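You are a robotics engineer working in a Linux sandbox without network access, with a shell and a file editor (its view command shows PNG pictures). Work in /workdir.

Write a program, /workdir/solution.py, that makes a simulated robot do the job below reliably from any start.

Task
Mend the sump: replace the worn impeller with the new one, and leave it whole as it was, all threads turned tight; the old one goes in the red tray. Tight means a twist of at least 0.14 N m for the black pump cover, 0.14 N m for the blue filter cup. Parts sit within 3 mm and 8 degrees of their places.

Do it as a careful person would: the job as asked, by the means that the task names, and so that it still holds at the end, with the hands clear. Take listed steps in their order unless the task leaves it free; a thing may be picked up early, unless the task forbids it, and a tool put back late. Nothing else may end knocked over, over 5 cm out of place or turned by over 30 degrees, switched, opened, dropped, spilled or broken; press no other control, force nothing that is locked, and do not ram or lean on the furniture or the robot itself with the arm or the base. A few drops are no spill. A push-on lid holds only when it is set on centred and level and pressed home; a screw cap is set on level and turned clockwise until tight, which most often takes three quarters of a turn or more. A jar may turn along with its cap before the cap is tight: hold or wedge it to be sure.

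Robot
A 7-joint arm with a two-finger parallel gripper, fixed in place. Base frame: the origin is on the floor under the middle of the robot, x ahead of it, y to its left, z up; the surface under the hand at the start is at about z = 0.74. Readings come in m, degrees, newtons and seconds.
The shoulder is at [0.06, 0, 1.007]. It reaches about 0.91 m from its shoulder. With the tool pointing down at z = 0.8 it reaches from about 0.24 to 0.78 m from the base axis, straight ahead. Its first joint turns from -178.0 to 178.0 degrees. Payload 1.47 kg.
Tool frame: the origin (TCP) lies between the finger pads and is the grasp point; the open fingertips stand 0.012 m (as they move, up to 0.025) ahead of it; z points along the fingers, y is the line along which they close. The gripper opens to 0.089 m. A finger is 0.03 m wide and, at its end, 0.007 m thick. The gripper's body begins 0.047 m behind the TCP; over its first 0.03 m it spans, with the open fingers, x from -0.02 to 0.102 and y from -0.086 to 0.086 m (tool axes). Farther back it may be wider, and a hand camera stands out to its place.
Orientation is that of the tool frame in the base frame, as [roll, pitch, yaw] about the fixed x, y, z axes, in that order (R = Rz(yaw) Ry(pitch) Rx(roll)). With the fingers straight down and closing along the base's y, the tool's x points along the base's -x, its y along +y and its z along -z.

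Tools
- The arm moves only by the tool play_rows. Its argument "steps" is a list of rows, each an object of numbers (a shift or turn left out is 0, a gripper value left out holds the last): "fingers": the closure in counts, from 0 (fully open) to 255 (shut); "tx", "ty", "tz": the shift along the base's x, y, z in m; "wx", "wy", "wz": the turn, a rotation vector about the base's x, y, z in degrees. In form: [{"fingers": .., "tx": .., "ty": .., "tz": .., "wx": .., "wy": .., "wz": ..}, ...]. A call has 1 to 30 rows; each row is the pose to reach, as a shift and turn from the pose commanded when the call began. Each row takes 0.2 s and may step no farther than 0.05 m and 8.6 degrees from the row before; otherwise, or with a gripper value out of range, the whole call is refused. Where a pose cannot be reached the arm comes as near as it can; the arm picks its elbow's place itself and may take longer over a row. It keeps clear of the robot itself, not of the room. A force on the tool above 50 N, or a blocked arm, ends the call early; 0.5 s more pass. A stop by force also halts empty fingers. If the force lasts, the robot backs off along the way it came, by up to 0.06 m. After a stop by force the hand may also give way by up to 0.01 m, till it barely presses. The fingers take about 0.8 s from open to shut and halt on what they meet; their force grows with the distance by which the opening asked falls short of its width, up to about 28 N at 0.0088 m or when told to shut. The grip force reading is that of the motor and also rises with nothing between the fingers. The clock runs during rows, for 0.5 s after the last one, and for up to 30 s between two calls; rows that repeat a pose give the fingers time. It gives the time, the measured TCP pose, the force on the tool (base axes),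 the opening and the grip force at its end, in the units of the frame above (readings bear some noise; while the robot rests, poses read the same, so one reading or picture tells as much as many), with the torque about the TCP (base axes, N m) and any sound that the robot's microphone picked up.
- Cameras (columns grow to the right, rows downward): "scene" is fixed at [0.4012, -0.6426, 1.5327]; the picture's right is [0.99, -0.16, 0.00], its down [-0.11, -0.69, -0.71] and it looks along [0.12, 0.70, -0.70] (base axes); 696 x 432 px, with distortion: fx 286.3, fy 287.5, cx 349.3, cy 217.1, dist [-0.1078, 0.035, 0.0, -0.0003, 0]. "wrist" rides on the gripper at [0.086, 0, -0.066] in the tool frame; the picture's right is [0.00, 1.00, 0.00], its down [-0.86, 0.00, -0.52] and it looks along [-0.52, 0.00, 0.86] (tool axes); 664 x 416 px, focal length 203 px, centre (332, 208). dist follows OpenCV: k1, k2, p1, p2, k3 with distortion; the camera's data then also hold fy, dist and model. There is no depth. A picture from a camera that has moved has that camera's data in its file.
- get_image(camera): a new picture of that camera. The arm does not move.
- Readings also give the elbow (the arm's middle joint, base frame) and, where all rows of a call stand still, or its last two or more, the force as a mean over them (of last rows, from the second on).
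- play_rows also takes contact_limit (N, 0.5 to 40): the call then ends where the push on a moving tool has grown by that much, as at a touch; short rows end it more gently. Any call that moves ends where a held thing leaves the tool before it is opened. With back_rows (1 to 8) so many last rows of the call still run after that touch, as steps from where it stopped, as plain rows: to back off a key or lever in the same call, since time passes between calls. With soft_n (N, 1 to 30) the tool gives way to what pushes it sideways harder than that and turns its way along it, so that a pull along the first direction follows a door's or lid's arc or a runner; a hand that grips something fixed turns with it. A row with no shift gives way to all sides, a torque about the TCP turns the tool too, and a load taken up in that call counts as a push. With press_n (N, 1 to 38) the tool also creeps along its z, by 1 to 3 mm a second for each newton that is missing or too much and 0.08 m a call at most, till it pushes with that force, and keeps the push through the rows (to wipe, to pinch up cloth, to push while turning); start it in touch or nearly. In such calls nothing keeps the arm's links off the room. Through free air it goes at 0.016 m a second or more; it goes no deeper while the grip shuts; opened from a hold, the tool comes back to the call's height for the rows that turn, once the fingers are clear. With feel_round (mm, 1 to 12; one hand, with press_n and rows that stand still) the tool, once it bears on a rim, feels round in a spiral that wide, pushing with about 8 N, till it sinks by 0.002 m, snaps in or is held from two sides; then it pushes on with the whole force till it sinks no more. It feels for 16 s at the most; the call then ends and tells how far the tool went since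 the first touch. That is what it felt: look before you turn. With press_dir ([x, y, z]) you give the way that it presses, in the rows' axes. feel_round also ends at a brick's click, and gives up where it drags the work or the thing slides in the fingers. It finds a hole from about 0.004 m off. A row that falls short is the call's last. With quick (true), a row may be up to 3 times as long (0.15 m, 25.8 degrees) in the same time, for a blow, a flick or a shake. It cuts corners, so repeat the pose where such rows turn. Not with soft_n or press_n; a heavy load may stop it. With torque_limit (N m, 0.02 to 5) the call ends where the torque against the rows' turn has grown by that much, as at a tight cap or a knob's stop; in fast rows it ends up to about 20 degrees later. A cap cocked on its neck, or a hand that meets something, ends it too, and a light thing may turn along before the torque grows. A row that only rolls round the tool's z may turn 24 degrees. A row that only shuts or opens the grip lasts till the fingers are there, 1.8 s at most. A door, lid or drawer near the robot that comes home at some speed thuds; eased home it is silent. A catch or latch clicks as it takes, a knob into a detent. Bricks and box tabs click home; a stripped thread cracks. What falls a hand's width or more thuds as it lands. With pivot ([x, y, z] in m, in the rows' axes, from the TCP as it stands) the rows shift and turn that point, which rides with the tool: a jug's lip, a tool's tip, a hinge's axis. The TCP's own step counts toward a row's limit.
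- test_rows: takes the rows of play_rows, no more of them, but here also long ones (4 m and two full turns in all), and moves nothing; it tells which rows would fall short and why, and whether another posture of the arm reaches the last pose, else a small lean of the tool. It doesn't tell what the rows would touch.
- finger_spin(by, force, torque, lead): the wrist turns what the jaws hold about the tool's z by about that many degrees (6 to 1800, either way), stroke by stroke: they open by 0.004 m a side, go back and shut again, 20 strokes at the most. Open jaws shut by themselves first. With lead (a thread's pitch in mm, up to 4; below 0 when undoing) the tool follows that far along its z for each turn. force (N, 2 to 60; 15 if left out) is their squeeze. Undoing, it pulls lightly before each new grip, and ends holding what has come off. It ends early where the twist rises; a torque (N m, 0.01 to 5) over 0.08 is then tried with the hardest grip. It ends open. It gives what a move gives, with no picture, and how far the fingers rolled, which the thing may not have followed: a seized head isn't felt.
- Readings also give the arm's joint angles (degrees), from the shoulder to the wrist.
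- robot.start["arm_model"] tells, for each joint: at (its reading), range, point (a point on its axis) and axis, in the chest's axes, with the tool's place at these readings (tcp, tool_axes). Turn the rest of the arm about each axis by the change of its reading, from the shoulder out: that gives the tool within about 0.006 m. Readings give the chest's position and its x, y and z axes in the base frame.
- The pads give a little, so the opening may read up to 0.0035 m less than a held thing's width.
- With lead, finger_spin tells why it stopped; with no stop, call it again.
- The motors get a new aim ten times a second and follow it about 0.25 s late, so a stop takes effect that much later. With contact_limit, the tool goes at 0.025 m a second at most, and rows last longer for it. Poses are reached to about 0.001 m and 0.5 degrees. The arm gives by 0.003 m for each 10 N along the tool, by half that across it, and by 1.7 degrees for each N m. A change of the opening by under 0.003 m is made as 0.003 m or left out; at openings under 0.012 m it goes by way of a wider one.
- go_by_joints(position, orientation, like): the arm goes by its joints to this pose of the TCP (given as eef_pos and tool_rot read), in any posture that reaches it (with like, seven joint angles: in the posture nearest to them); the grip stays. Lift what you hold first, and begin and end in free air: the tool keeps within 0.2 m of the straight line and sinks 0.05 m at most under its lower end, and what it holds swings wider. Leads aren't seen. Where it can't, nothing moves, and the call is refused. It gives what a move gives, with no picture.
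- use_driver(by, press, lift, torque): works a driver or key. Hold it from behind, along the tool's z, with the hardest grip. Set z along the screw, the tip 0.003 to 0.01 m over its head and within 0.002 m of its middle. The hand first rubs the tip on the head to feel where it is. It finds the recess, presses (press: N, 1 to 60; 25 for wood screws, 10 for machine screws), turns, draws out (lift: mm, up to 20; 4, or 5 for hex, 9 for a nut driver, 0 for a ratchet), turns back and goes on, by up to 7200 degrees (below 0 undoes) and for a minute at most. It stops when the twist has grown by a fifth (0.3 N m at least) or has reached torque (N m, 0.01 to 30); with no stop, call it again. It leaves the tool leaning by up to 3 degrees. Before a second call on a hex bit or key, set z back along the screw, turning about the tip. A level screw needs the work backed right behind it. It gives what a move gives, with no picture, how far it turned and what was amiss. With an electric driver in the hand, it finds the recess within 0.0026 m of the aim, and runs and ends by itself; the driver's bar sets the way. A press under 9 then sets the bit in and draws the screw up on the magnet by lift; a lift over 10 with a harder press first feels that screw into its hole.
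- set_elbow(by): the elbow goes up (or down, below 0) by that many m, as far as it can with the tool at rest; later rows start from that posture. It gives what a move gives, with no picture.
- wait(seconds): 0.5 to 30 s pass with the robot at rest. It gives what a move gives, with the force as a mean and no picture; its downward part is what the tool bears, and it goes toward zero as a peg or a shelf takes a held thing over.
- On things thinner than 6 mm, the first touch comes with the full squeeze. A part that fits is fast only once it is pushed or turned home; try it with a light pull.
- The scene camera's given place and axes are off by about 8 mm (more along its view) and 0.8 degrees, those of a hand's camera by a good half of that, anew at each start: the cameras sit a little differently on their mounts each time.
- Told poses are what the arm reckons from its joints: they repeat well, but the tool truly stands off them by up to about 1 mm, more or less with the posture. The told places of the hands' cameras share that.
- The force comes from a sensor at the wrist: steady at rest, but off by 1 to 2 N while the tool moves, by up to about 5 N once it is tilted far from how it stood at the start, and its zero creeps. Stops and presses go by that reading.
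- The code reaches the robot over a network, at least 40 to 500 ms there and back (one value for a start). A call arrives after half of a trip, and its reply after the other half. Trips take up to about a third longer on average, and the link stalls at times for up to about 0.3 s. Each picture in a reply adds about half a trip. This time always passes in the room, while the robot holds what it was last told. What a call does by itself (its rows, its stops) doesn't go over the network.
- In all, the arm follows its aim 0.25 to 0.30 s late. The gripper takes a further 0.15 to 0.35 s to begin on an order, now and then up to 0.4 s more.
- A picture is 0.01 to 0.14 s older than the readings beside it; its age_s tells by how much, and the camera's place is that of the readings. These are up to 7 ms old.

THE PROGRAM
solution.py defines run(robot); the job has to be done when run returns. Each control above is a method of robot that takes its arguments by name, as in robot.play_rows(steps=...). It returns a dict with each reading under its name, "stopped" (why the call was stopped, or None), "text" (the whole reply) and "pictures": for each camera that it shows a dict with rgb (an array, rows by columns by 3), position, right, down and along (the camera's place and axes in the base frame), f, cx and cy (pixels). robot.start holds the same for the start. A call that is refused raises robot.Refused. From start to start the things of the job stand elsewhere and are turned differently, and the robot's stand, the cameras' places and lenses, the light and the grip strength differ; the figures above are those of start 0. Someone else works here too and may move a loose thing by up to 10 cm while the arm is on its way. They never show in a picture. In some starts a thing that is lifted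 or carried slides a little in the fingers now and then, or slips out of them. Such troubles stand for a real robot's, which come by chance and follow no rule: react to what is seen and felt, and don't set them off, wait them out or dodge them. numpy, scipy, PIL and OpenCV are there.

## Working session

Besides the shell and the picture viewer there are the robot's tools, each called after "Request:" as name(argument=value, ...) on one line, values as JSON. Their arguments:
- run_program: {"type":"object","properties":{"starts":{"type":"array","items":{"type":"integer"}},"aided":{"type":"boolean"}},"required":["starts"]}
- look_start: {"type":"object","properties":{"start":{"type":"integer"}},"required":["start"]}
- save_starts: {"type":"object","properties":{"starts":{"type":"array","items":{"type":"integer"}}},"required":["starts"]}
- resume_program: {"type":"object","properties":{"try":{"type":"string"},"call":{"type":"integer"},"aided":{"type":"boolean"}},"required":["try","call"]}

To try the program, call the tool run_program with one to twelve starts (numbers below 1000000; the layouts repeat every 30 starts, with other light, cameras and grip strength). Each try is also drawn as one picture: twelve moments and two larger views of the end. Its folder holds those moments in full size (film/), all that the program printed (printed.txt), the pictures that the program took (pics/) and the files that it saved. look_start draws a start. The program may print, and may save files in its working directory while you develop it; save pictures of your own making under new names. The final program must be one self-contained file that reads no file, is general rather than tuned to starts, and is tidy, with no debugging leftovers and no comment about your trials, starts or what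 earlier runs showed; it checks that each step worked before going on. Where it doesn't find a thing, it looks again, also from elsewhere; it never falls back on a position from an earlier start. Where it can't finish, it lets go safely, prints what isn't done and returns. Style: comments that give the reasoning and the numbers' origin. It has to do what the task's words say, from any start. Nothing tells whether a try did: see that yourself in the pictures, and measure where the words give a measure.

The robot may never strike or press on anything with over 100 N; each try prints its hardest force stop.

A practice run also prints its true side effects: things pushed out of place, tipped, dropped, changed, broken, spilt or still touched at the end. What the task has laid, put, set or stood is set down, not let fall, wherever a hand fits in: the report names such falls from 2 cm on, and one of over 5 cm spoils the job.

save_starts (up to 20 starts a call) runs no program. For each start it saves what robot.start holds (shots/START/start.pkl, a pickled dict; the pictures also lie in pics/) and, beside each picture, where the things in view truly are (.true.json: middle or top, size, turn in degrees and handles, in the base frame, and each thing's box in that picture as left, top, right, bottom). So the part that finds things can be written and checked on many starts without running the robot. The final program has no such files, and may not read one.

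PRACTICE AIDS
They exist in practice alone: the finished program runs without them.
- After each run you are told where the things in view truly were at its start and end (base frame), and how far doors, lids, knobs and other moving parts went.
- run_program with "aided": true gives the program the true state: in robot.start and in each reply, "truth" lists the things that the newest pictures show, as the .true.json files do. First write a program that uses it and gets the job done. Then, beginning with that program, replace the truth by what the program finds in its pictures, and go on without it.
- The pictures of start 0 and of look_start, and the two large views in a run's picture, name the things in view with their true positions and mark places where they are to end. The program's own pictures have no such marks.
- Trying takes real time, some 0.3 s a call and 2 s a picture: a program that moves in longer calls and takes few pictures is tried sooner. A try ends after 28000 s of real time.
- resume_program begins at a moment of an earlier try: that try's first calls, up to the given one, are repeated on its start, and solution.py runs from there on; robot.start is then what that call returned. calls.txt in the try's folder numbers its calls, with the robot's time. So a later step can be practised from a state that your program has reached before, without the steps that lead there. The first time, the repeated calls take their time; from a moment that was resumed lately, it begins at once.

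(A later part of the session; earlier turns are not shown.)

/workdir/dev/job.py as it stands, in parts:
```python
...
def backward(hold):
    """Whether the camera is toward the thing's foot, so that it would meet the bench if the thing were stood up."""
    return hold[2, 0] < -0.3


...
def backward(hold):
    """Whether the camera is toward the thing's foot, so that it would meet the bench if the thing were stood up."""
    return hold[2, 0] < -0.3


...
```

```bash
cd /workdir; sed -n 1,400p dev/job.py
```

```text
# ---------------------------------------------------------------------------------------------------------------------
# The workplace: where the things are, and what room they leave
# ---------------------------------------------------------------------------------------------------------------------

BENCH = 0.74  # the height given for the surface; it is measured by touch before anything is taken
CELL, CORNER, CELLS = 0.004, np.array([-0.1, -1.1]), (330, 550)  # a map of all that the arm reaches in front of it
CLEAR = 0.015  # room kept round things in passing: the arm lags behind its aim and cuts corners
OPEN = 0.018  # the fingers open by this much more than a thing's width; they then still fit between the parts
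STEEPEST = 55  # leant by more, the hand's body or the wrist comes down to the bench
BLADE = 0.125  # where the arm is held to be turned over; the tip beyond then swings through between the fingers
PINCH = np.array([-0.009, 0, TIPS - 0.006])  # the corner of the pads that a leaning hand gets onto a flat blade
# Holds and widths for a spray arm that has rolled over, by the tool's slant. On its edge it is taken across its
# thickness, at the hub or 6 cm along a blade. Upside down it is taken near a tip, with the hand leaning out over that
# tip, or else by the hub, to be moved to where there is room for that.
FALLEN_ARM = {90: [(frame([along, -TIPS - 0.004, ARM.middle[2]], (-90, 0, 0)) @ spun(roll), 0.014)
                   for along in (0, -0.06, 0.06) for roll in (0, 180)],
              135: [(frame([-BLADE, 0, 0.007], (0, 45, 0)) @ frame(-PINCH), 0.025)],
              180: [(frame([0, 0, 0.010 - PAD]), 0.047)]}


def cells(points):
    index = np.clip(np.round((points[..., :2] - CORNER) / CELL).astype(int), 0, np.array(CELLS) - 1)
    return index[..., 0], index[..., 1]


def ground(z):
    """The middle of each cell, at height z."""
    xs, ys = (CORNER[k] + CELL * np.arange(CELLS[k]) for k in (0, 1))
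    return np.dstack([*np.meshgrid(xs, ys, indexing="ij"), np.full(CELLS, z)])


def grown(grid, by):
    size = 2 * int(round(by / CELL)) + 1
    return cv2.dilate(grid.astype(np.float32), cv2.getStructuringElement(cv2.MORPH_ELLIPSE, (size, size)))


def distances(taken):
    """For each cell, how far the nearest taken one is."""
    return cv2.distanceTransform((~taken).astype(np.uint8), cv2.DIST_L2, 5) * CELL


def dip(points, tops):
    """How far the points reach into a map of heights; below 0 if they are clear of it."""
    return np.max(tops[cells(points)] - points[:, 2])


def crowding(stance, gap, room):
    """How far the hand would come into the room that it should leave round things. Standing over ground that is not
    known to be bare counts as 1 cm."""
    tips, body = (carried(pose_of(stance), points) for points in hand_points(gap))
    near_tips, near_body, unknown = room
    return max(0, dip(tips, near_tips) + MM) + max(0, dip(body, near_body) + 0.005) + 0.01 * unknown[cells(body)].mean()


def holds_of(thing, slant):
    """The ways to hold a thing with the tool slanted so far from its axis, as (turn about that axis, pose of the tool
    in the thing's frame, width held). The jaws take the arm's hub and the cup's bar only from two sides."""
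    sine, cosine = np.sin(np.radians(slant)), np.cos(np.radians(slant))
    from_above = slant < STEEPEST
    if thing is ARM and not from_above:
        yield from ((turn, spun(turn) @ hold, width) for hold, width in FALLEN_ARM.get(slant, ()) for turn in (0, 180))
        return
    height, width = thing.neck if from_above else thing.waist
    # From above, the lower corner of a slanted fingertip (15 mm from its middle) goes as deep as a level tip would.
    up, back = (PAD + 0.015 * sine + TIPS * (cosine - 1), 0) if from_above else (0, PAD)
    hand = np.concatenate(hand_points(width + OPEN))
    turns = range(-180, 180, 180 if from_above and thing in (ARM, CUP) else 15)
    # A thing may lie so that the wrist cannot turn to it; square to its axis it can then be taken backward.
    for turn, roll in itertools.product(turns, (0, 180) if slant == 90 else (0,)):
        hold = frame([0, 0, height + up], (0, 0, turn)) @ frame(turn=(0, -slant, 0)) @ frame([0, 0, back], (180, 0, 0))
        if from_above or not any(solid.holds(carried(hold @ spun(roll), hand)).any() for solid in thing.solids):
            yield turn, hold @ spun(roll), width


def backward(hold):
    """Whether the camera is toward the thing's foot, so that it would meet the bench if the thing were stood up."""
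    return hold[2, 0] < -0.3


def by_a_tip(hold):
    return abs(hold[0, 3]) > BLADE


def somersault(pose, stance):
    """The stances that turn the arm end over end where it lies, from a grip near one tip. For the first 105 degrees
    the hand turns along, and the other tip skims 3 mm over the bench. Then that tip trails on the bench, by 4 cm so
    that it cannot jam, and makes the blade swivel between the pads while the hand comes back toward upright."""
    hand, half = pose_of(stance), ARM.radius
    start = carried(hand, PINCH)
    out = (start - pose[:3, 3]) * [1, 1, 0]
    out /= np.linalg.norm(out)
    for angle in range(3, 175, 3):
        sine, cosine = np.sin(np.radians(angle)), np.cos(np.radians(angle))
        foot, turn = (np.interp(angle, [0, 105, 180], ends) for ends in ([-half, half + 0.04, half], [0, 105, 65]))
        rise = (half + BLADE) * sine + 0.009 * (abs(cosine) - 1) + 0.003
        pinch = start + out * (foot + (half + BLADE) * cosine - BLADE) + [0, 0, rise]
        yield stance_of(frame(pinch, np.cross(out, [0, 0, turn])) @ frame(-start) @ hand, stance[3])


def backward(hold):
    """Whether the camera is toward the thing's foot, so that it would meet the bench if the thing were stood up."""
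    return hold[2, 0] < -0.3


def approach(stance, top):
    """Where the hand waits before a grip: drawn back by at least 3 cm, with the tips clear of the thing's top."""
    return backed_off(stance, max(0.03, top + TIPS + CLEAR - stance[2]))


class Workplace:
    def __init__(self):
        self.bench = BENCH
        self.places = {}  # where each thing that is not in the hand was last seen or left
        self.seats = {}  # where each part belongs in the sump
        self.unknown = np.zeros(CELLS, bool)  # ground that is neither bare bench nor a known thing
        self.blocked = np.zeros(CELLS, bool)  # ground where something was felt that should not be there
        self.barred = []  # stances in which a grip has failed
        self.clearness = {}  # how well each thing's edges showed when it was first found

    def heights(self, margin=0, but=()):
        """A map of how high the known things stand, each widened by the margin."""
        tops = np.full(CELLS, self.bench)
        for thing, pose in self.places.items():
            if thing not in but:
                points = carried(pose, thing.flesh)
                np.maximum.at(tops, cells(points), points[:, 2])
        return grown(tops, margin) if margin else tops

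    def top_of(self, thing):
        return carried(self.places[thing], thing.flesh)[:, 2].max()

    def room(self, but=()):
        """The maps for crowding(). The fingers go slowly and by feel, so they need less room than the body."""
        return self.heights(0.004, but), self.heights(CLEAR, but), grown(self.unknown, 0.02)

    def map_bench(self, views):
        """Marks what none of the pictures shows as wood and no known thing explains: other things, and the floor
        past the bench's edges. Specks under 2 cm across are the wood's grain."""
        bare = np.max([view.shows("wood", ground(self.bench)) for view in views], axis=0) > 0.4
        known = self.heights(0.03) > self.bench + MM
        self.unknown = cv2.morphologyEx((~bare & ~known).astype(np.uint8), cv2.MORPH_OPEN, np.ones((5, 5))) > 0

    def free_spot(self, thing, near):
        """The nearest pose on bare bench with 6 cm round the thing for the fingers, 12.5 cm from its middle to
        anything tall for the body (which spans 10.2 cm), and 0.32 to 0.6 m from the shoulder, in easy reach."""
        tops = self.heights()
        taken = distances((tops > self.bench + MM) | self.unknown | self.blocked)
        tall = distances((tops > self.bench + 0.05) | self.unknown)
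        spots = np.stack(np.meshgrid(np.arange(0.3, 0.7, 0.01), np.arange(-0.7, 0.7, 0.01)), -1).reshape(-1, 2)
        turned = spun(heading(self.seats[thing]))
        outline = carried(turned, thing.edges[:, 0])[:, :2]
        lack = (np.maximum(0, 0.06 - taken[cells(spots[:, None] + outline)].min(axis=1))
                + np.maximum(0, 0.125 - tall[cells(spots)])
                + np.maximum(0, np.abs(np.linalg.norm(spots - SHOULDER[:2], axis=1) - 0.46) - 0.14))
        best = np.argmin(20 * lack + np.linalg.norm(spots - near[:2], axis=1))
        if lack[best] > 0.04:
            raise Trouble(f"there is no room on the bench for the {thing.name}")
        return frame([*spots[best], self.bench]) @ turned

    def plan_grip(self, thing):
        """The best stance for taking the thing, and the width that it then holds. Costs are in m of crowding: five
        degrees of slant count as 1 mm, so that a slanted grip is only taken where a straight one has no room or is out
        of reach; a backward grip counts as 2 mm, and one that has failed as 1 cm. The smallest terms break ties."""
        pose, tops, room, options = self.places[thing], self.heights(but=[thing]), self.room(but=[thing]), []
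        top = self.top_of(thing)
        for slant in range(0, 185, 5):
            for turn, hold, width in holds_of(thing, slant):
                stance = stance_of(pose @ hold)
                if lean_of(stance) >= STEEPEST or not all(map(reachable, (stance + UP * 0.05, approach(stance, top)))):
                    continue
                # The screen goes back one way round only, and the wrist has to allow that.
                if thing is SCREEN and abs(wound(stance_of(self.seats[thing] @ hold))) > 140:
                    continue
                # A thing that leans or lies may be taken up to 6 mm higher, to keep the tips off what it rests on.
                tips = carried(pose @ hold, hand_points(width)[0])
                lift = np.clip(dip(tips, tops) + MM, 0, 0.006) if tilt(pose) > 3 else 0
                stance = stance + UP * lift
                way = [stance, *somersault(pose, stance)][::3] if by_a_tip(hold) else [stance]
                if by_a_tip(hold) and (top > self.bench + 0.03 or not all(map(reachable, way))):
                    continue
                failed = sum(np.linalg.norm(off[:3]) < 0.01 and abs(nearest(off[3], 0, 180)) < 20
                             for off in (stance - bad for bad in self.barred))
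                cost = (max(crowding(stage, width + OPEN, room) for stage in way) + lift / 3 + 0.01 * failed
                        + 0.002 * backward(hold) + 2e-4 * slant + 1e-4 * lean_of(stance)
                        + 2e-6 * abs(turn) + 1e-5 * max(0, abs(wound(stance) + 40) - 90))
                options.append((cost, stance, width))
            if options and min(option[0] for option in options) < 2e-4 * (slant + 5):
                break
        if not options:
            raise Trouble(f"the {thing.name} is out of reach")
        return min(options, key=lambda option: option[0])[1:]

    def patch_of(self, thing, views, within):
        """The thing, stood where its colour shows best on bench that should be bare, or None. Places `within` m from
        where it was last count half. The colour is sought 12 mm up, which is inside each part however it lies."""
        points, last = ground(self.bench + 0.012), self.places[thing]
        like = np.mean([view.shows(thing.colour, points) for view in views], axis=0)
        like *= (self.heights(0.008, but=[thing]) < self.bench + MM) & (grown(self.unknown, CLEAR) == 0)
        like = cv2.GaussianBlur(like, (0, 0), thing.radius / 2 / CELL)
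        like *= 1 - 0.5 * (np.linalg.norm(points[..., :2] - last[:2, 3], axis=-1) / within) ** 2
        best = np.unravel_index(np.argmax(like), CELLS)
        return frame([*points[best][:2], self.bench], (0, 0, heading(last))) if like[best] > 0.1 else None

    def suspicions(self, thing, views):
        """What may have become of a thing, likeliest first, as (doubt, pose, spread, whether it rests on something).
        It may have been moved by 10 cm, or have fallen about as far from the hand."""
        last = self.places[thing]
        standing = frame([*carried(last, thing.middle)[:2], self.bench], (0, 0, heading(last)))
        if tilt(last) > 3:
            yield 0.05, last, [0.015, 0.015, 0.01, 8, 8, 15], False
        yield 0, standing, [0.13, 0.13, 0, 0, 0, thing.period / 2], False
        if thing not in self.seats:
            return
        seated = self.seats[thing] @ spun(heading(last) - heading(self.seats[thing]))
        yield 0, seated, [0.003, 0.003, 0.005, 0, 0, 30], False
        yield 0.05, standing, [0.13, 0.13, 0.2, 45, 45, 30], True
        yield 0.05, frame([0, 0, -0.015]) @ seated, [0.05, 0.05, 0.04, 25, 25, 30], False
        # The long arm can only roll about its length, and the wide screen does not turn over.
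        if thing is ARM:
            yield 0.07, standing, [0.13, 0.13, 0.2, 180, 25, 45], True
        elif thing is not SCREEN:
            for pose, far in ((self.patch_of(thing, views, 0.25), thing.radius), (seated, 0.07), (standing, 0.13)):
                if pose is not None:
                    yield 0.07, pose, [far, far, 0.2, 180, 180, 180], True

    def whereabouts(self, thing, views):
        """The likeliest pose of a thing that was moved or has fallen, and how well the pictures bear it out. A wider
        search finds better chance fits, so its result has to be better by its doubt."""
        tops, others = self.heights(but=(thing, ARM)), self.places.items()

        def drop(points):
            return np.min(points[..., 2] - tops[cells(points)], axis=-1)

        def weigh(doubt, guess, spread, axes=None, rests=False):
            pose, share = locate(thing, views, guess, spread, axes, others, drop if rests else None)
            sunk = carried(pose, thing.flesh)[:, 2].min() < self.bench - 0.005
            fits.append((-1, pose, 0) if sunk else (share - doubt, pose, share))
            fits.sort(key=lambda fit: -fit[0])

        fits = []
        for doubt, guess, spread, rests in self.suspicions(thing, views):
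            # A very good fit ends the search, except for the cap, which looks much the same upside down.
            if not fits or fits[0][0] < 0.55 or (thing is CAP and doubt > 0.06):
                weigh(doubt, guess, spread, rests=rests)
        # Last, the pose is set free, for it may rest on something that has itself been knocked. A thing's main body
        # looks much the same turned over, so that is tried too.
        score, pose, share = fits[0]
        for guess in (pose, pose @ frame([0, 0, thing.solids[0].high], (180, 0, 0))):
            spread = [0.012, 0.012, 0.012, 10, 10, thing.period / 2]
            weigh(max(0.05, share - score), guess, spread, guess @ frame(thing.middle))
        _, pose, share = fits[0]
        if thing is RING and tilt(pose) > 90:  # it is the same either way up
            pose = pose @ frame(2 * RING.middle, (180, 0, 0))
        return pose, share


# ---------------------------------------------------------------------------------------------------------------------
# The job
# ---------------------------------------------------------------------------------------------------------------------

# Stances (x, y, z, yaw) from which the wide-angled wrist camera sees, between them, all the bench within reach.
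SURVEY = [(0.42, -0.2, 1.15, -170), (0.42, 0.2, 1.15, -110), (0.38, -0.4, 1.12, -110), (0.55, 0, 1.12, -20)]
# Views of the sump (back toward the robot, aside, height, yaw from the bearing). The camera's error turns with the
# hand and the sump's place does not, so views from all round tell the two apart.
ROUND_THE_SUMP = [(0.01, 0, 0.22, -70), (0.04, 0, 0.28, -135), (0.06, 0.03, 0.23, 10), (0.08, -0.04, 0.29, 100),
                  (0.01, 0, 0.2, 115)]
TIGHT = 0.26  # N m; the task asks for 0.14, and the margin covers the thread's friction and the sensor's creep
TRIES = 6


class Job(Workplace):
    def __init__(self, robot):
        super().__init__()
        self.robot, self.arm = robot, Arm(robot)
        self.mount = np.linalg.inv(pose_of(self.arm.stance)) @ camera_pose(robot.start["pictures"]["wrist"])
        self.mount_error, self.wood = np.eye(4), None
        self.astray = set()  # things that may have fallen or been knocked
        self.cup_redone = False
        self.held = self.width = None
        self.in_hand = self.held_look = None  # the held thing's pose in the tool's frame, and its edges as first seen

    # Moving among the things

    def travel(self, goal, gap=None):
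        """Goes to the goal, or as near above it as is clear of everything. It goes no higher on the way than it must,
        so that a thing that slips out has not far to fall."""
        points = np.concatenate([*hand_points(self.arm.gap), hand_points(gap or self.arm.gap)[0]])
        if self.held:
            points = np.r_[points, carried(self.in_hand, np.r_[self.held.flesh[:1500], [[0, 0, 0]]])]
        tops = self.heights(CLEAR)
        path = line(self.arm.stance, goal, 0.01, 4)
        for stance in path:
            stance[2] += max(0, dip(carried(pose_of(stance), points), tops) + CLEAR)
        # Ramps of 15 mm a step lead up to each height; every second step is a row, which keeps rows under 0.05 m.
        index = np.arange(len(path))
        path[:, 2] = np.max(path[:, 2] - 0.015 * np.abs(index[:, None] - index), axis=1)
        self.arm.rise(path[0, 2])
        rows = path[(len(path) - 1) % 2::2]
        why = self.arm.follow(rows, gap=gap)
        if why and np.linalg.norm(self.arm.stance[:3] - rows[-1, :3]) > 0.005:
            raise Trouble(f"the way was not free ({why})")
        if self.held and self.arm.gap < self.width - 0.005:
            raise Slipped("the fingers have shut")

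    def retreat(self):
        """Takes the hand up, first past the whole sump's 0.15 m and then well clear of everything."""
        self.arm.rise(self.bench + 0.19)
        self.arm.move(within_reach([*self.arm.stance[:2], self.bench + 0.25, self.arm.stance[3], 0, 0]))

    # Seeing

    def look(self):
        picture = self.robot.get_image(camera="wrist")["pictures"]["wrist"]
        if self.wood is None:
            self.wood = wood_colour(picture["rgb"])
        view = View(picture, self.mount, self.arm.gap, self.wood)
        view.camera = view.told @ self.mount_error
        # The camera's place tells where the arm has come to rest, and the next rows count from there.
        self.arm.stance = stance_of(view.tool, self.arm.stance[3])
        return view

    def look_over(self, place, z, turn=0):
        """Looks from above a place. Turned by -70 degrees, the camera stands to the side, with the wrist wound such
        that the hand can go on by more than half a turn."""
        self.travel(within_reach([*place[:2], z, bearing(place) - 70 + turn, 0, 0]))
        return self.look()

    def spot(self, thing, views, guess, spread, sure=SURE):
        """Notes where the thing is, if the pictures show it near the guess, and tells whether they do."""
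        spread = [*spread[:5], min(spread[5], thing.period / 2 or 180)]
        pose, share = locate(thing, views, guess, spread, others=self.places.items())
        if share > sure:
            self.places[thing] = pose
            self.clearness.setdefault(thing, share)
        return share > sure

    def survey(self):
        """Finds the sump, the tray and the new impeller, and maps the bare bench."""
        views = []

        def anywhere(thing, view, z):
            """The best fit within the arm's whole range."""
            return locate(thing, [view], frame([0.6, 0, z]), [0.35, 0.8, 0, 0, 0, 0])[0]

        def by_the_cup(_, view):
            """The blue cup is the sump's plainest mark; the spray arm's middle is 66 mm from it."""
            self.places[CUP] = anywhere(CUP, view, BENCH + CUP.seat[2, 3])
            return frame([*self.places[CUP][:2, 3], BENCH + ARM.seat[2, 3]]), [0.09, 0.09, 0, 0, 0, 90]

        def on_the_bench(thing, view):
            return anywhere(thing, view, self.bench), [0.04, 0.04, 0, 0, 0, 90]

        def seek(thing, guess):
            for index, stance in enumerate(SURVEY):
                if index == len(views):
                    self.arm.go_upright(np.r_[stance, 0, 0])
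                    self.arm.move(np.r_[stance, 0, 0], gap=WIDEST)
                    views.append(self.look())
                views[index].camera = views[index].told @ self.mount_error
                if self.spot(thing, [views[index]], *guess(thing, views[index])):
                    return
            raise Trouble(f"the {thing.name} is nowhere to be seen")

        seek(ARM, by_the_cup)
        close = self.measure_sump()
        self.retreat()
        seek(TRAY, on_the_bench)
        seek(NEW, on_the_bench)
        self.map_bench(views + close)

    def measure_sump(self):
        """Measures the sump's place, the camera's error and the seats of all parts. Returns the pictures."""
        centre, views = self.places[ARM][:3, 3], []
        for back, aside, height, yaw in ROUND_THE_SUMP:
            place = carried(frame([*centre[:2], BENCH], (0, 0, bearing(centre))), np.array([-back, aside, height]))
            self.arm.move(np.r_[place, bearing(centre) + yaw, 0, 0])
            views.append(self.look())
        # Pictures from above cannot tell the sump's height from the camera's, so that is felt.
        self.calibrate(views)
        self.bench = self.touch_cap() - CAP.height - CAP.seat[2, 3]
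        self.calibrate(views)
        guess = frame([*self.places[CUP][:2, 3], self.bench + CUP.seat[2, 3]])
        if not self.spot(CUP, views, guess, [0.025, 0.025, 0, 0, 0, 90]):
            raise Trouble("the filter cup is not where it seemed to be")
        x, y = self.places[CUP][:2, 3] - self.places[BOWL][:2, 3]
        sump = self.places[BOWL] = frame(self.places[BOWL][:3, 3], (0, 0, np.degrees(np.arctan2(y, x)) + 90))
        for thing in (*STACK, WORN, NEW):
            # The arm and the cup's bar are to point as they do now.
            yaw = heading(self.places[thing]) - heading(sump) if thing in (ARM, CUP) else 0
            self.seats[thing] = sump @ thing.seat @ spun(nearest(yaw, 0, 180))
        self.places.update({thing: self.seats[thing] for thing in (*STACK, WORN)})
        return views

    def calibrate(self, views):
        """Fits the sump's place and the camera's error on its mount (given as some 5 mm and 0.5 degrees) together."""
        arm = frame([0, 0, self.bench + ARM.seat[2, 3] - self.places[ARM][2, 3]]) @ self.places[ARM]
        # First roughly: each picture shows the arm off by its own error less the camera's.
        slopes, shifts, yaw = [], [], heading(arm)
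        for view in views:
            view.camera = view.told
```

```bash
cd /workdir; sed -n 400,834p dev/job.py
```

```text
            view.camera = view.told
            pose, share = locate(ARM, [view], arm, [0.025, 0.025, 0.025, 0, 0, 5])
            if share > SURE:
                slopes.append(np.c_[-view.told[:3, :3], np.eye(3)[:, :2]])
                shifts.append(pose[:3, 3] - arm[:3, 3])
                yaw = heading(pose)
        if len(slopes) < 3:
            raise Trouble("the sump does not show clearly enough")
        rough = np.linalg.lstsq(np.concatenate(slopes), np.concatenate(shifts), rcond=None)[0]

        def arrange(x):
            sump = frame([*(arm[:2, 3] + rough[3:] + x[6:8]), self.bench], (0, 0, yaw + x[8]))
            return frame(rough[:3] + x[:3], x[3:6]), [(BOWL, sump), (ARM, sump @ ARM.seat), (CAP, sump @ CAP.seat)]

        screen = [(SCREEN, dict(arrange(np.zeros(9))[1])[BOWL] @ SCREEN.seat)]
        x, share = adjust(views, arrange, [0.005] * 3 + [1] * 3 + [0.005] * 2 + [2], screen, (3, 3, 2, 1.5, 1.5))
        if share < SURE:
            raise Trouble("the pictures of the sump do not agree")
        self.mount_error, things = arrange(x)
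        self.places.update(things)

    def find(self, thing):
        """Makes sure where a thing is now."""
        if self.arm.twisted:
            self.retreat()
            self.arm.go_upright(self.arm.stance)
        last = self.places[thing]
        for lead in self.leads(thing):
            self.places[thing] = lead
            if self.find_near(thing):
                return
            self.places[thing] = last
        raise Trouble(f"the {thing.name} is not to be found")

    def leads(self, thing):
        """Where to look: where it was last, where its colour shows from high over the bench, and in the sump."""
        yield self.places[thing]
        aloft = (self.places[thing][:2, 3] + [0.4, 0]) / 2  # drawn in, for the arm to reach so high
        patch = self.patch_of(thing, [self.look_over(aloft, self.bench + 0.36, turn) for turn in (0, 95, 190)], 0.6)
        yield from (lead for lead in (patch, self.seats.get(thing)) if lead is not None)

    def find_near(self, thing):
        """Looks for a thing from above its supposed place and, if it isn't simply there, from three sides; these
        differ from time to time. Tells whether it was found."""
        for _ in range(2):
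            middle = carried(self.places[thing], thing.middle)
            z = max(self.bench + 0.16, self.top_of(thing) + 0.06)
            turn = RANDOM.uniform(-45, 0) if thing in self.astray else 0
            views = [self.look_over(middle, z, turn)]
            if thing not in self.astray and self.spot(thing, views, self.places[thing], [0.015, 0.015, 0, 0, 0, 30]):
                return True
            self.astray.add(thing)
            views += [self.look_over(middle, z, turn + more) for more in (95, 190)]
            pose, share = self.whereabouts(thing, views)
            # Among so many poses some fit by chance, so a thing that showed clearly before has to do so again.
            if share < max(SURE, 0.6 * self.clearness.get(thing, 0)):
                return False
            self.places[thing] = pose
            # A tilt is trusted only from close by.
            if tilt(pose) < 0.001 or np.linalg.norm(carried(pose, thing.middle)[:2] - middle[:2]) < 0.05:
                self.astray.discard(thing)
                return True
        return False

    # Taking hold and letting go

    def grip(self, thing):
        """Finds a thing and takes hold of it. It is looked at again just over it, as it may be moved on the way."""
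        self.find(thing)
        stance, self.width = self.plan_grip(thing)
        # Until the grip has proved good, the thing counts as disturbed and the stance as a bad one.
        self.astray.add(thing)
        self.barred.append(stance)
        hold = np.linalg.inv(self.places[thing]) @ pose_of(stance)
        self.travel(approach(stance, self.top_of(thing)), gap=self.width + OPEN)
        if not self.spot(thing, [self.look()], self.places[thing], [0.006, 0.006, 0, 0, 0, 4]):
            raise Trouble(f"the {thing.name} has moved")
        stance = stance_of(self.places[thing] @ hold, stance[3])
        self.arm.move(backed_off(stance, self.arm.stance[2] - stance[2]))
        self.arm.feel_to(stance)
        if self.arm.stance[2] > stance[2] + 0.003:
            raise Trouble(f"the fingers met something on their way to the {thing.name}")
        self.arm.fingers(0)
        # In the hand's shadow a thing shows less well. One that leant may be righted by the jaws; it is stood up before
        # it is fitted, so for it the opening is proof enough. That may read up to 3.5 mm short.
        view, leant = self.look(), tilt(self.places[thing]) > 3
        spread = [0.008, 0.008, 0.006, 12, 12, 12] if leant else [0.004, 0.004, 0, 0, 0, 4]
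        seen = self.spot(thing, [view], self.places[thing], spread, 0.7 * SURE)
        if abs(self.arm.gap - self.width) > 0.004 or not (seen or leant):
            self.arm.fingers(self.width + OPEN)
            raise Trouble(f"the fingers did not get the {thing.name}")
        pose = self.places.pop(thing)
        self.astray.discard(thing)
        self.barred.pop()
        self.held, self.in_hand, self.held_look = thing, np.linalg.inv(view.tool) @ pose, as_seen(thing, view, pose)

    def held_pose(self):
        return pose_of(self.arm.stance) @ self.in_hand

    def check_hold(self):
        """Looks how the held thing sits in the fingers now, and tells whether that could be seen. It can slide along
        the pads and swivel between them, but hardly across them."""
        if len(self.held_look.edges) < 10:
            return False
        view = self.look()
        pads = view.tool @ frame([0, 0, PAD])
        pose, share = locate(self.held_look, [view], view.tool @ self.in_hand, [0.01, 0.001, 0.012, 1.5, 8, 10], pads)
        if share > SURE:
            self.in_hand = np.linalg.inv(view.tool) @ pose
        return share > SURE

    def let_go(self, pose=None):
        thing, self.held = self.held, None
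        self.places[thing] = self.held_pose() if pose is None else pose
        self.arm.fingers(self.width + OPEN)

    def stance_for(self, pose, period):
        """The least crowded stance that gives the held thing this pose, turned by any multiple of the period. A thing
        that is held from the side is stood up as far as the hand can lean, and then tips onto its foot by itself. The
        hand does that best sideways to the arm; with the spray arm it leans over its own broad side, and so less. From
        a backward grip the thing is only laid down again, turned so that the next grip can be a forward one."""
        room, options, slanted = self.room(), [], tilt(self.in_hand) < 165
        most = 0 if backward(np.linalg.inv(self.in_hand)) else 35 if self.held is ARM else STEEPEST
        for turn in range(0, 360, period):
            stance = stance_of(pose @ spun(turn) @ np.linalg.inv(self.in_hand))
            stance[4:] *= most / max(most, lean_of(stance))
            if reachable(stance):
                awry = abs(abs(wound(stance)) - 90) * 3 if slanted else min(turn, 360 - turn)
                options.append((crowding(stance, self.width + OPEN, room) + 1e-5 * awry, stance))
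        if not options:
            raise Trouble(f"the arm cannot bring the {self.held.name} there")
        return min(options, key=lambda option: option[0])[1]

    def set_down(self, z):
        """Lowers the held thing until the surface at height z bears it, and lets go. The touch may come 6 mm early or
        late, or 15 mm where it could not be seen how far the thing has slid in the fingers."""
        play = 0.006 if self.check_hold() else 0.015
        points = np.r_[carried(self.in_hand, self.held.flesh), hand_points(self.width)[0]]
        level = self.arm.stance[2] - (carried(pose_of(self.arm.stance), points)[:, 2].min() - z)
        if not self.arm.lower(level - 0.006 - play):
            raise Trouble(f"nothing bears the {self.held.name}")
        if self.arm.stance[2] > level + play:
            self.blocked[cells(carried(pose_of(self.arm.stance), points))] = True
            raise Trouble(f"something is in the way under the {self.held.name}")
        pose = self.held_pose()
        if tilt(pose) > 10:
            # It may tip onto a finger, which would throw it over again if the hand went straight up.
            self.astray.add(self.held)
            self.let_go()
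            self.arm.move(backed_off(self.arm.stance, 0.025), step=0.01)
        else:
            self.let_go(frame([*pose[:2, 3], z], (0, 0, heading(pose))))

    def park(self):
        """Stands the held thing, if there is one, on a free place, and looks that it is there."""
        thing = self.held
        if thing:
            spot = self.free_spot(thing, self.held_pose()[:3, 3])
            if thing is ARM and tilt(self.held_pose()) > 135:
                # It can be turned over where it lies square to the robot's arm, as it does straight ahead.
                spot = self.free_spot(thing, np.array([0.42, 0])) @ frame(2 * ARM.middle, (180, 0, 0))
            self.travel(self.stance_for(spot, 180 if thing is ARM else 15) + UP * 0.025)
            self.set_down(self.bench)
            self.find(thing)

    def pick(self, thing):
        """Takes a thing, standing upright and off its thread, with the fingers pointing straight down. One that leans
        or lies, or that only a leaning hand reaches, is first stood on a free place."""
        for _ in range(TRIES):
            self.grip(thing)
            if thing in THREADED and np.linalg.norm(self.held_pose()[:3, 3] - self.seats[thing][:3, 3]) < 1.5 * PITCH:
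                self.unscrew()
            if lean_of(self.arm.stance) < 3 and tilt(self.held_pose()) < 3:
                return
            if by_a_tip(np.linalg.inv(self.in_hand)):
                self.turn_over()
            self.park()
        raise Trouble(f"the {thing.name} will not stand upright")

    def turn_over(self):
        """Turns the spray arm, held upside down near a tip, onto its right side. The next grip looks how it lies."""
        pose = self.held_pose()
        why = self.arm.follow(list(somersault(pose, self.arm.stance)))
        if why:
            raise Trouble(f"the spray arm could not be turned over ({why})")
        self.arm.lower(self.arm.stance[2] - 0.04)
        self.astray.add(ARM)
        self.let_go(frame([*pose[:2, 3], self.bench], (0, 0, heading(pose))))

    # Threads

    def wind(self, degrees, step=8, **options):
        """Turns the held thing anticlockwise (clockwise if below 0) along its thread, taking a new grip half a turn
        back whenever the wrist is wound by 135 of its 175 degrees. Returns how far it turned."""
        way, turned = np.sign(degrees), 0
        while way * (degrees - turned) > 0.1:
            start, left = self.arm.stance, abs(degrees - turned)
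            free = 135 - way * wound(start)
            if free < min(30, left):
                self.regrip(-180 * way)
                continue
            why = self.arm.move(start + way * min(left, free) * (YAW + UP * PITCH / 360), turn=step, **options)
            turned += self.arm.stance[3] - start[3]
            if why:
                break
        return turned

    def regrip(self, turn):
        """Lets go, turns the hand 22 mm higher, where it clears the cup's bar, and takes hold again."""
        start = self.arm.stance
        self.arm.fingers(self.width + 0.014)
        self.arm.move(start + UP * 0.022)
        self.arm.move(self.arm.stance + YAW * turn)
        self.arm.lower(start[2], step=0.004)
        if self.arm.stance[2] > start[2] + 0.002:
            raise Slipped("the fingers met something on their way to a new grip")
        self.arm.fingers(0)
        self.in_hand = spun(turn) @ self.in_hand
        if abs(self.arm.gap - self.width) > 0.004:
            raise Slipped("the new grip missed")

    def comes_free(self):
        """Pulls by 5 mm. A part that is free comes along; one on its thread holds the yielding arm back, at 8 N."""
        start, z = self.arm.stance, self.arm.now["eef_pos"][2]
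        self.arm.move(start + UP * 0.005)
        if self.arm.now["eef_pos"][2] - z > 0.003:
            return True
        self.arm.move(start)
        return False

    def unscrew(self):
        """A little more than the thread's one turn, and on from there for as long as the part holds."""
        for degrees in (372, 60, 120, 240):
            if self.comes_free():
                return
            self.wind(degrees)
        if not self.comes_free():
            self.let_go()
            raise Trouble("the thread does not come undone")

    def tighten(self, thing):
        """Screws a part home that stands on its thread, bearing down by 2 mm (3 N) so that the thread takes. The twist
        rises in the last 30 degrees and ends at a stiff stop, while a torque limit acts late. So only the first 310
        degrees go fast, and the last ones go by halves, with the twist read at rest after each."""
        self.grip(thing)
        if wound(self.arm.stance) + 180 < 135:
            self.regrip(180)
        self.arm.move(self.arm.stance - UP * 0.002)
        turned, twist = -self.wind(-310, torque_limit=0.3), 0
        while twist < TIGHT and turned < 720:
            step = -self.wind(-40, step=2, torque_limit=0.18)
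            turned += step
            if step < 39.5 or abs(self.arm.now["moment"][2]) > 0.12:
                for _ in range(30):
                    self.arm.move(self.arm.stance - YAW * 0.5)
                    turned, twist = turned + 0.5, self.arm.now["moment"][2]
                    if twist >= TIGHT:
                        break
        self.let_go(frame(self.seats[thing][:3, 3], (0, 0, heading(self.held_pose()))))
        # A part that goes stiff within three quarters of a turn is cocked, not tight.
        if twist < TIGHT or turned < 270:
            raise Trouble(f"the {thing.name} did not draw up on its thread")
        print(f"The {thing.name} is tight: {twist:.2f} N m after {turned:.0f} degrees.")
        # A thread that takes late leaves the cup's bar outside the task's 8 degrees. That is worth one more try.
        askew = nearest(heading(self.places[thing]) - heading(self.seats[thing]), 0, 180)
        if thing is CUP and abs(askew) > 7 and not self.cup_redone:
            self.cup_redone = True
            raise Trouble(f"the {thing.name} stands {abs(askew):.0f} degrees askew")

    # Fitting

    def sinks_to(self, z, feel):
        """Lowers the held thing until its foot is at z, and tells whether it got there; on a rim it stays at least
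        4 mm higher. With `feel`, it feels round for the hole wherever it bears, for as long as that gains depth."""
        home = 0.0015 if self.held in THREADED else 0.004
        left = np.inf
        for _ in range(4):
            self.arm.lower(self.arm.stance[2] - (self.held_pose()[2, 3] - z) - 0.003)
            before, left = left, self.held_pose()[2, 3] - z
            if left < home or left > before - 0.0015 or not feel:
                break
            self.arm.play([{"tz": 0.0}] * 5, press_n=8, feel_round=3)
        return left < 0.004

    def check_seat(self, thing, seat):
        """Looks from two sides that a part sits within the task's 3 mm, and level to within half its 8 degrees."""
        views = [self.look_over(seat[:3, 3], seat[2, 3] + thing.height + 0.06, turn) for turn in (0, 110)]
        pose, share = locate(thing, views, seat, [0.004, 0.004, 0.012, 5, 5, 6], others=self.places.items())
        off = np.linalg.inv(seat) @ pose
        if share < SURE or np.linalg.norm(off[:3, 3]) > 0.003 or tilt(off) > 4:
            self.astray.add(thing)
            raise Trouble(f"the {thing.name} does not sit right")

    def touch_cap(self):
        """The height of the hub cap's top, felt with the shut fingertips."""
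        top = self.places[CAP][:3, 3] + [0, 0, CAP.height]
        self.travel(np.r_[top, bearing(top) - 70, 0, 0] + UP * (TIPS + CLEAR), gap=0)
        self.arm.fingers(0)
        if not self.arm.lower(top[2] + TIPS - 0.015):
            raise Trouble("the hub cap is not under the fingers")
        return self.arm.now["eef_pos"][2] - TIPS

    def in_tray(self, thing):
        """Looks whether the thing lies on the tray's floor, whose walls keep its middle within 35 mm of their own."""
        self.find(TRAY)
        self.find(thing)
        return np.abs(carried(np.linalg.inv(self.places[TRAY]), self.places[thing][:3, 3])[:2]).max() < 0.035

    # The steps

    def take_off(self, thing):
        self.pick(thing)
        self.park()

    def discard(self, thing):
        """Sets a thing down in the tray. Where that is too far for an upright hand, the hand leans outward."""
        self.find(TRAY)
        self.pick(thing)
        for _ in range(3):
            tray = self.places[TRAY]
            over = tray[:3, 3] + [0, 0, 0.055]  # with the thing clear of the tray's 25 mm walls
            for lean in range(0, STEEPEST, 3):
                stance = np.r_[over, bearing(over), spun(bearing(over))[:2, :2] @ [0, -lean]]
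                stance[:3] += over - carried(pose_of(stance) @ self.in_hand, thing.middle)
                if reachable(stance + UP * 0.02):
                    break
            self.travel(stance)
            # The tray is loose too, and may have been moved meanwhile.
            if not self.spot(TRAY, [self.look()], tray, [0.13, 0.13, 0, 0, 0, 180]):
                self.find(TRAY)
            elif np.linalg.norm(self.places[TRAY][:2, 3] - tray[:2, 3]) < 0.005:
                break
        self.set_down(self.bench + 0.004)
        if not self.in_tray(thing):
            raise Trouble(f"the {thing.name} is not in the tray")

    def put_on(self, thing):
        """Brings a part to its seat, first by sight alone and then also by feel."""
        seat = self.seats[thing]
        if thing in THREADED:
            # It is tight a few degrees short of its full turn, so it is set on that much ahead to end as it stood.
            seat = seat @ frame([0, 0, PITCH], (0, 0, -3))
        self.pick(thing)
        first = self.stance_for(seat, thing.period or 15)
        seat = seat @ spun(nearest(0, heading(pose_of(first) @ self.in_hand) - heading(seat), thing.period or 1))
        # The impeller looks the same every 60 degrees, but its hidden slot fits the shaft only every 180.
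        keys = np.array((0, 60, 120) if thing is NEW else (0,)) * (-1 if wound(first) > 0 else 1)
        for key, feel in [(key, False) for key in keys] + [(key, True) for key in (*keys[::-1], *keys)]:
            target = seat @ spun(key)
            self.travel(stance_of(target @ np.linalg.inv(self.in_hand)) + UP * 0.02)
            if not self.check_hold():
                break
            stance = stance_of(target @ np.linalg.inv(self.in_hand), self.arm.stance[3])
            self.arm.move(stance + UP * (self.held_pose()[2, 3] - target[2, 3]))
            if self.sinks_to(target[2, 3], feel):
                self.let_go(target)
                self.check_seat(thing, target)
                if thing in THREADED:
                    self.tighten(thing)
                return
        self.park()
        raise Trouble(f"the {thing.name} did not go on")

    def press_cap(self):
        """Sets the cap on and presses it home with the shut fingertips. The arm yields, so each 3 mm add about 5 N, up
        to just under the 50 N at which it stops by itself. Unless the cap was heard to snap, its height has to tell:
        a loose one stands 1 mm proud."""
        def snapped():
            return any("snap" in sound for sound in self.arm.sounds)

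        self.arm.sounds.clear()
        self.put_on(CAP)
        self.touch_cap()
        start = self.arm.stance
        for _ in range(14):
            if snapped() or np.linalg.norm(self.arm.now["contact_force"]) > 42:
                break
            if self.arm.move(self.arm.stance - UP * 0.003):
                break
        self.arm.move(start + UP * 0.02)
        if not snapped() and self.touch_cap() > self.seats[CAP][2, 3] + CAP.height + 0.0005:
            raise Trouble("the hub cap did not snap home")

    def check_tray(self, thing):
        if not self.in_tray(thing):
            self.discard(thing)

    def steps(self):
        return [("finding the sump, the tray and the new impeller", self.survey),
                *[(f"taking off the {thing.name}", self.take_off, thing) for thing in STACK],
                ("laying the worn impeller in the red tray", self.discard, WORN),
                *[(f"fitting the {thing.name}", self.put_on, thing) for thing in (NEW, *STACK[:0:-1])],
                ("fitting the red hub cap and pressing it home", self.press_cap),
                ("making sure that the worn impeller is still in the tray", self.check_tray, WORN)]

    def attempt(self, step, *things):
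        """Does a step. After a mishap it begins again, with an empty hand."""
        for tries_left in reversed(range(TRIES)):
            try:
                self.park()
                step(*things)
                return
            except (Trouble, self.robot.Refused) as trouble:
                if isinstance(trouble, Slipped) and self.held:
                    print(f"The {self.held.name} left the fingers.")
                    self.astray.add(self.held)
                    self.let_go()
                else:
                    print(f"Trouble: {trouble}.")
                if not tries_left:
                    raise

    def stand_clear(self):
        """Stands what the hand holds on a free place, or failing that on whatever is under it, and draws back."""
        def set_down_here():
            if self.held:
                self.arm.lower(self.bench)
                self.let_go()

        for step in (self.park, set_down_here, self.retreat):
            with contextlib.suppress(Trouble, self.robot.Refused):
                step()


def run(robot):
    job = Job(robot)
    steps = job.steps()
    try:
        while steps:
            job.attempt(*steps[0][1:])
            steps.pop(0)
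        print("The sump is mended and whole; the worn impeller lies in the red tray.")
    except (Trouble, robot.Refused) as trouble:
        print(f"Giving up: {trouble}. Not done: " + "; ".join(step[0] for step in steps) + ".")
    job.stand_clear()
```

```bash
cd /workdir; python3 - <<'E'
s=open('dev/job.py').read()
d='''def backward(hold):
    """Whether the camera is toward the thing's foot, so that it would meet the bench if the thing were stood up."""
    return hold[2, 0] < -0.3


'''
assert s.count(d)==2
i=s.rindex(d)
s=s[:i]+s[i+len(d):]
open('dev/job.py','w').write(s)
E
sh dev/build.sh; awk 'length>120' solution.py | wc -l; cat dev/harness.py dev/drops.py dev/w.py dev/last.sh dev/t10.py; ls runs | tail -30
```

```text
1539 solution.py
0


# ---------------- dev harness ----------------
import pickle, time, traceback
_NAMES={t.name:t for t in (CAP,ARM,RING,CUP,SCREEN,COVER,WORN,NEW,TRAY)}
_log=open('events.txt','w'); _jl=open('joints.txt','w'); np.set_printoptions(suppress=True,linewidth=200); _st=dict(n=0,t=0,truth={},data=[],job=None,drop=None)
def _say(*x): print(f"[{_st['n']} {_st['t']:.0f}]",*x,file=_log); _log.flush()
class _Spy:
    def __init__(s,r): s.r=r; s.start=r.start; s.Refused=r.Refused
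    def __getattr__(s,name):
        def call(**kw):
            rep=getattr(s.r,name)(**kw); _st['n']+=1; _st['t']=rep.get('t',_st['t'])
            for t in rep.get('truth',[]): _st['truth'][t['name']]=t
            if 'joint angles' in rep: print(_st['n'],name,rep['joint angles'],rep['eef_pos'],rep['tool_rot'],rep['contact_force'],rep['moment'],rep['finger_gap'],file=_jl,flush=True)
            if name=='get_image':
                j=_st['job']; pic=dict(rep['pictures']['wrist']); pic['rgb']=cv2.imencode('.png',pic['rgb'])[1]
                _st['data'].append(dict(call=_st['n'],pic=pic,truth=rep.get('truth',[]),gap=j.arm.gap,mount=j.mount,err=j.mount_error,wood=j.wood,bench=j.bench,places={t.name:p for t,p in j.places.items()},held=j.held and j.held.name))
            elif rep['stopped'] or 'heard' in rep['text'] or 'out of reach' in rep['text']:
                _say('   ',{k:v for k,v in kw.items() if k!='steps'},str(rep['stopped']).replace('stopped in ','').replace('the force on the tool changed by as much as was asked','touch')[:60],[l for l in rep['text'].splitlines() if 'heard' in l or 'out of reach' in l],rep['eef_pos'],rep['contact_force'])
            return rep
        return call
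_locate=locate
def locate(thing,views,pose,spread,axes=None,others=(),drop=None):
    t0=time.time(); p,q=_locate(thing,views,pose,spread,axes,others,drop); T=_st['truth'].get(thing.name); c=carried(p,thing.middle)
    _say('  loc',thing.name.split()[-1],len(views),'sp',spread[0],'q %.2f'%q,c.round(4).tolist(),'yaw %.1f tilt %.1f'%(heading(p),tilt(p)),'d',((c-carried(pose,thing.middle))*1e3).round(1).tolist(),'err %s y %s t %s'%(((c-T['centre'])*1e3).round(1).tolist(),T['yaw'],T['tilt']) if T else '','%.1fs'%(time.time()-t0))
    return p,q
def _wrap(name):
    f=getattr(Job,name)
    def g(self,*a,**k):
        _say('>',name,*[x.name for x in a if isinstance(x,Thing)])
        try: r=f(self,*a,**k)
        except Trouble as e: _say('!',name,e); raise
        if name in('sinks_to','comes_free','touch_cap','wind','plan_grip'): _say('<',name,np.round(np.hstack(r) if name=='plan_grip' else np.array(r,float),4),'left %.4f'%(self.held_pose()[2,3]-a[0]) if name=='sinks_to' else '')
        return r
    setattr(Job,name,g)
for _n in 'survey take_off discard put_on press_cap tighten sinks_to comes_free touch_cap wind plan_grip check_seat'.split(): _wrap(_n)
_init=Job.__init__
def _i(self,r): _init(self,r); _st['job']=self
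Job.__init__=_i
_run=run
def run(robot):
    try: _run(_Spy(robot))
    finally:
        pickle.dump(_st['data'],open('data.pkl','wb')); j=_st['job']; cv2.imwrite('map.png',np.dstack([j.unknown*255,np.clip((j.heights(0)-j.bench)*3000,0,255),j.unknown*0]).astype(np.uint8))


# ---------------- forced drops (dev) ----------------
_D=dict(rng=None,done=set(),first=0)
_follow=Arm.follow
def _f(self,stances,gap=None,**o):
    j=_st['job']
    if _D['rng'] is None:
        _D['rng']=np.random.default_rng(int(j.robot.start['pictures']['wrist']['rgb'].sum())); _D['first']=_D['rng'].choice([0,0,2,3,5,5,6]); _say('first drop from',_D['first'])
    r=_D['rng']; caller=__import__('sys')._getframe(1).f_code.co_name
    if j.held and caller=='travel' and len(stances)>4 and tilt(j.in_hand)>170:
        back=bool(WORN in j.places and np.linalg.norm(j.places[WORN][:2,3]-j.places[TRAY][:2,3])<.06 and j.held is not WORN); key=(j.held.name,back)
        if key not in _D['done'] and (back or [*STACK,WORN,NEW].index(j.held)>=_D['first']):
            _D['done'].add(key); tops=j.heights(0); ok=[]
            for i,s in enumerate(stances):
                p=carried(pose_of(s)@j.in_hand,j.held.flesh); fall=np.min(p[:,2]-tops[cells(p)]); far=np.linalg.norm(p.mean(0)[:2]-j.places[BOWL][:2,3])
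                ok.append((i,2 if far<.06 else 2 if far<.16 else 1,fall))
            if ok and r.random()<.7:
                w=np.array([k[1] for k in ok]); i,_,fall=ok[r.choice(len(ok),p=w/w.sum())]
                if i: _follow(self,stances[:i])
                _follow(self,[stances[i],stances[min(i+1,len(stances)-1)]],gap=j.width+.012)
                _say('! DROP',j.held.name,'fall %.3f'%fall,(j.held_pose()[:3,3]-j.places[BOWL][:3,3]).round(3)); raise Slipped('forced')
    return _follow(self,stances,gap,**o)
Arm.follow=_f
import os; os.environ['OPENBLAS_NUM_THREADS']='1'
exec(open('/workdir/dev/cases.py').read())
def job_for(r,e):
    j=Job.__new__(Job); Workplace.__init__(j); j.bench=e['bench']; j.places=dict(others_of(e)); S=e['places']['sump']; j.seats={t:S@t.seat for t in (*STACK,WORN,NEW)}
    j.unknown=cv2.imread(f'/workdir/runs/{r}/map.png')[...,0]>0; j.held=None; return j
#!/bin/sh
# events after the last drop, condensed
f=/workdir/runs/$1/events.txt; n=$(grep -n "DROP\|{.*left the tool" $f | tail -1 | cut -d: -f1)
tail -n +$n $f | grep -v "${3:-3 sp 0.13\|3 sp 0.003\|3 sp 0.05\|3 sp 0.07\|3 sp 0.02\|3 sp 0.01[358]\|3 sp 0.04}\|> plan\|> put_on\|> take_off" | sed "s/ d \[[^]]*\]//; s/; the commanded pose.*\[\]//; s/{'contact_limit': 3.5}//; s/ [0-9.]*s$//; s/   */ /g" | cut -c1-150 | head -${2:-20}
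exec(open("/workdir/dev/w.py").read())
FL=frame(2*ARM.middle,(180,0,0))
# pure reach: arm middle at distance r, heading h from the bearing
for r in ():
    s=''
    for h in range(0,180,10):
        pose=frame([.06+r,0,.74],(0,0,h))@FL; n=0
        for turn,hold,w in holds_of(ARM,135):
            if by_a_tip(hold):
                st=stance_of(pose@hold); n+=all(map(reachable,[st,approach(st,.756),*somersault(pose,st)]))
        s+=f' {h}:{n}'
    print(r,s)
for r in sorted(glob.glob('/workdir/runs/030_*')+glob.glob('/workdir/runs/028_*')):
    r=r.split('/')[-1]; d=load(r)
    es=[e for e in d if e['held']=='grey spray arm']
    for e in (es[0],es[-1]):
        j=job_for(r,e); j.places.pop(ARM,None); out=[]
        for near in ([.42,0],):
            j.places.pop(ARM,None); spot=j.free_spot(ARM,np.array(near)); j.places[ARM]=spot@FL
            s,w=j.plan_grip(ARM); out.append((spot[:2,3].round(2).tolist(),w))
        print(r,out)
030_start34
030_start35
030_start36
030_start37
030_start38
030_start39
030_start40
030_start41
031_start42
031_start43
031_start44
031_start45
031_start46
031_start47
031_start48
031_start49
032_start30
032_start32
032_start34
032_start35
033_start50
033_start51
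033_start52
033_start53
033_start54
033_start55
033_start56
033_start57
033_start58
033_start59
```

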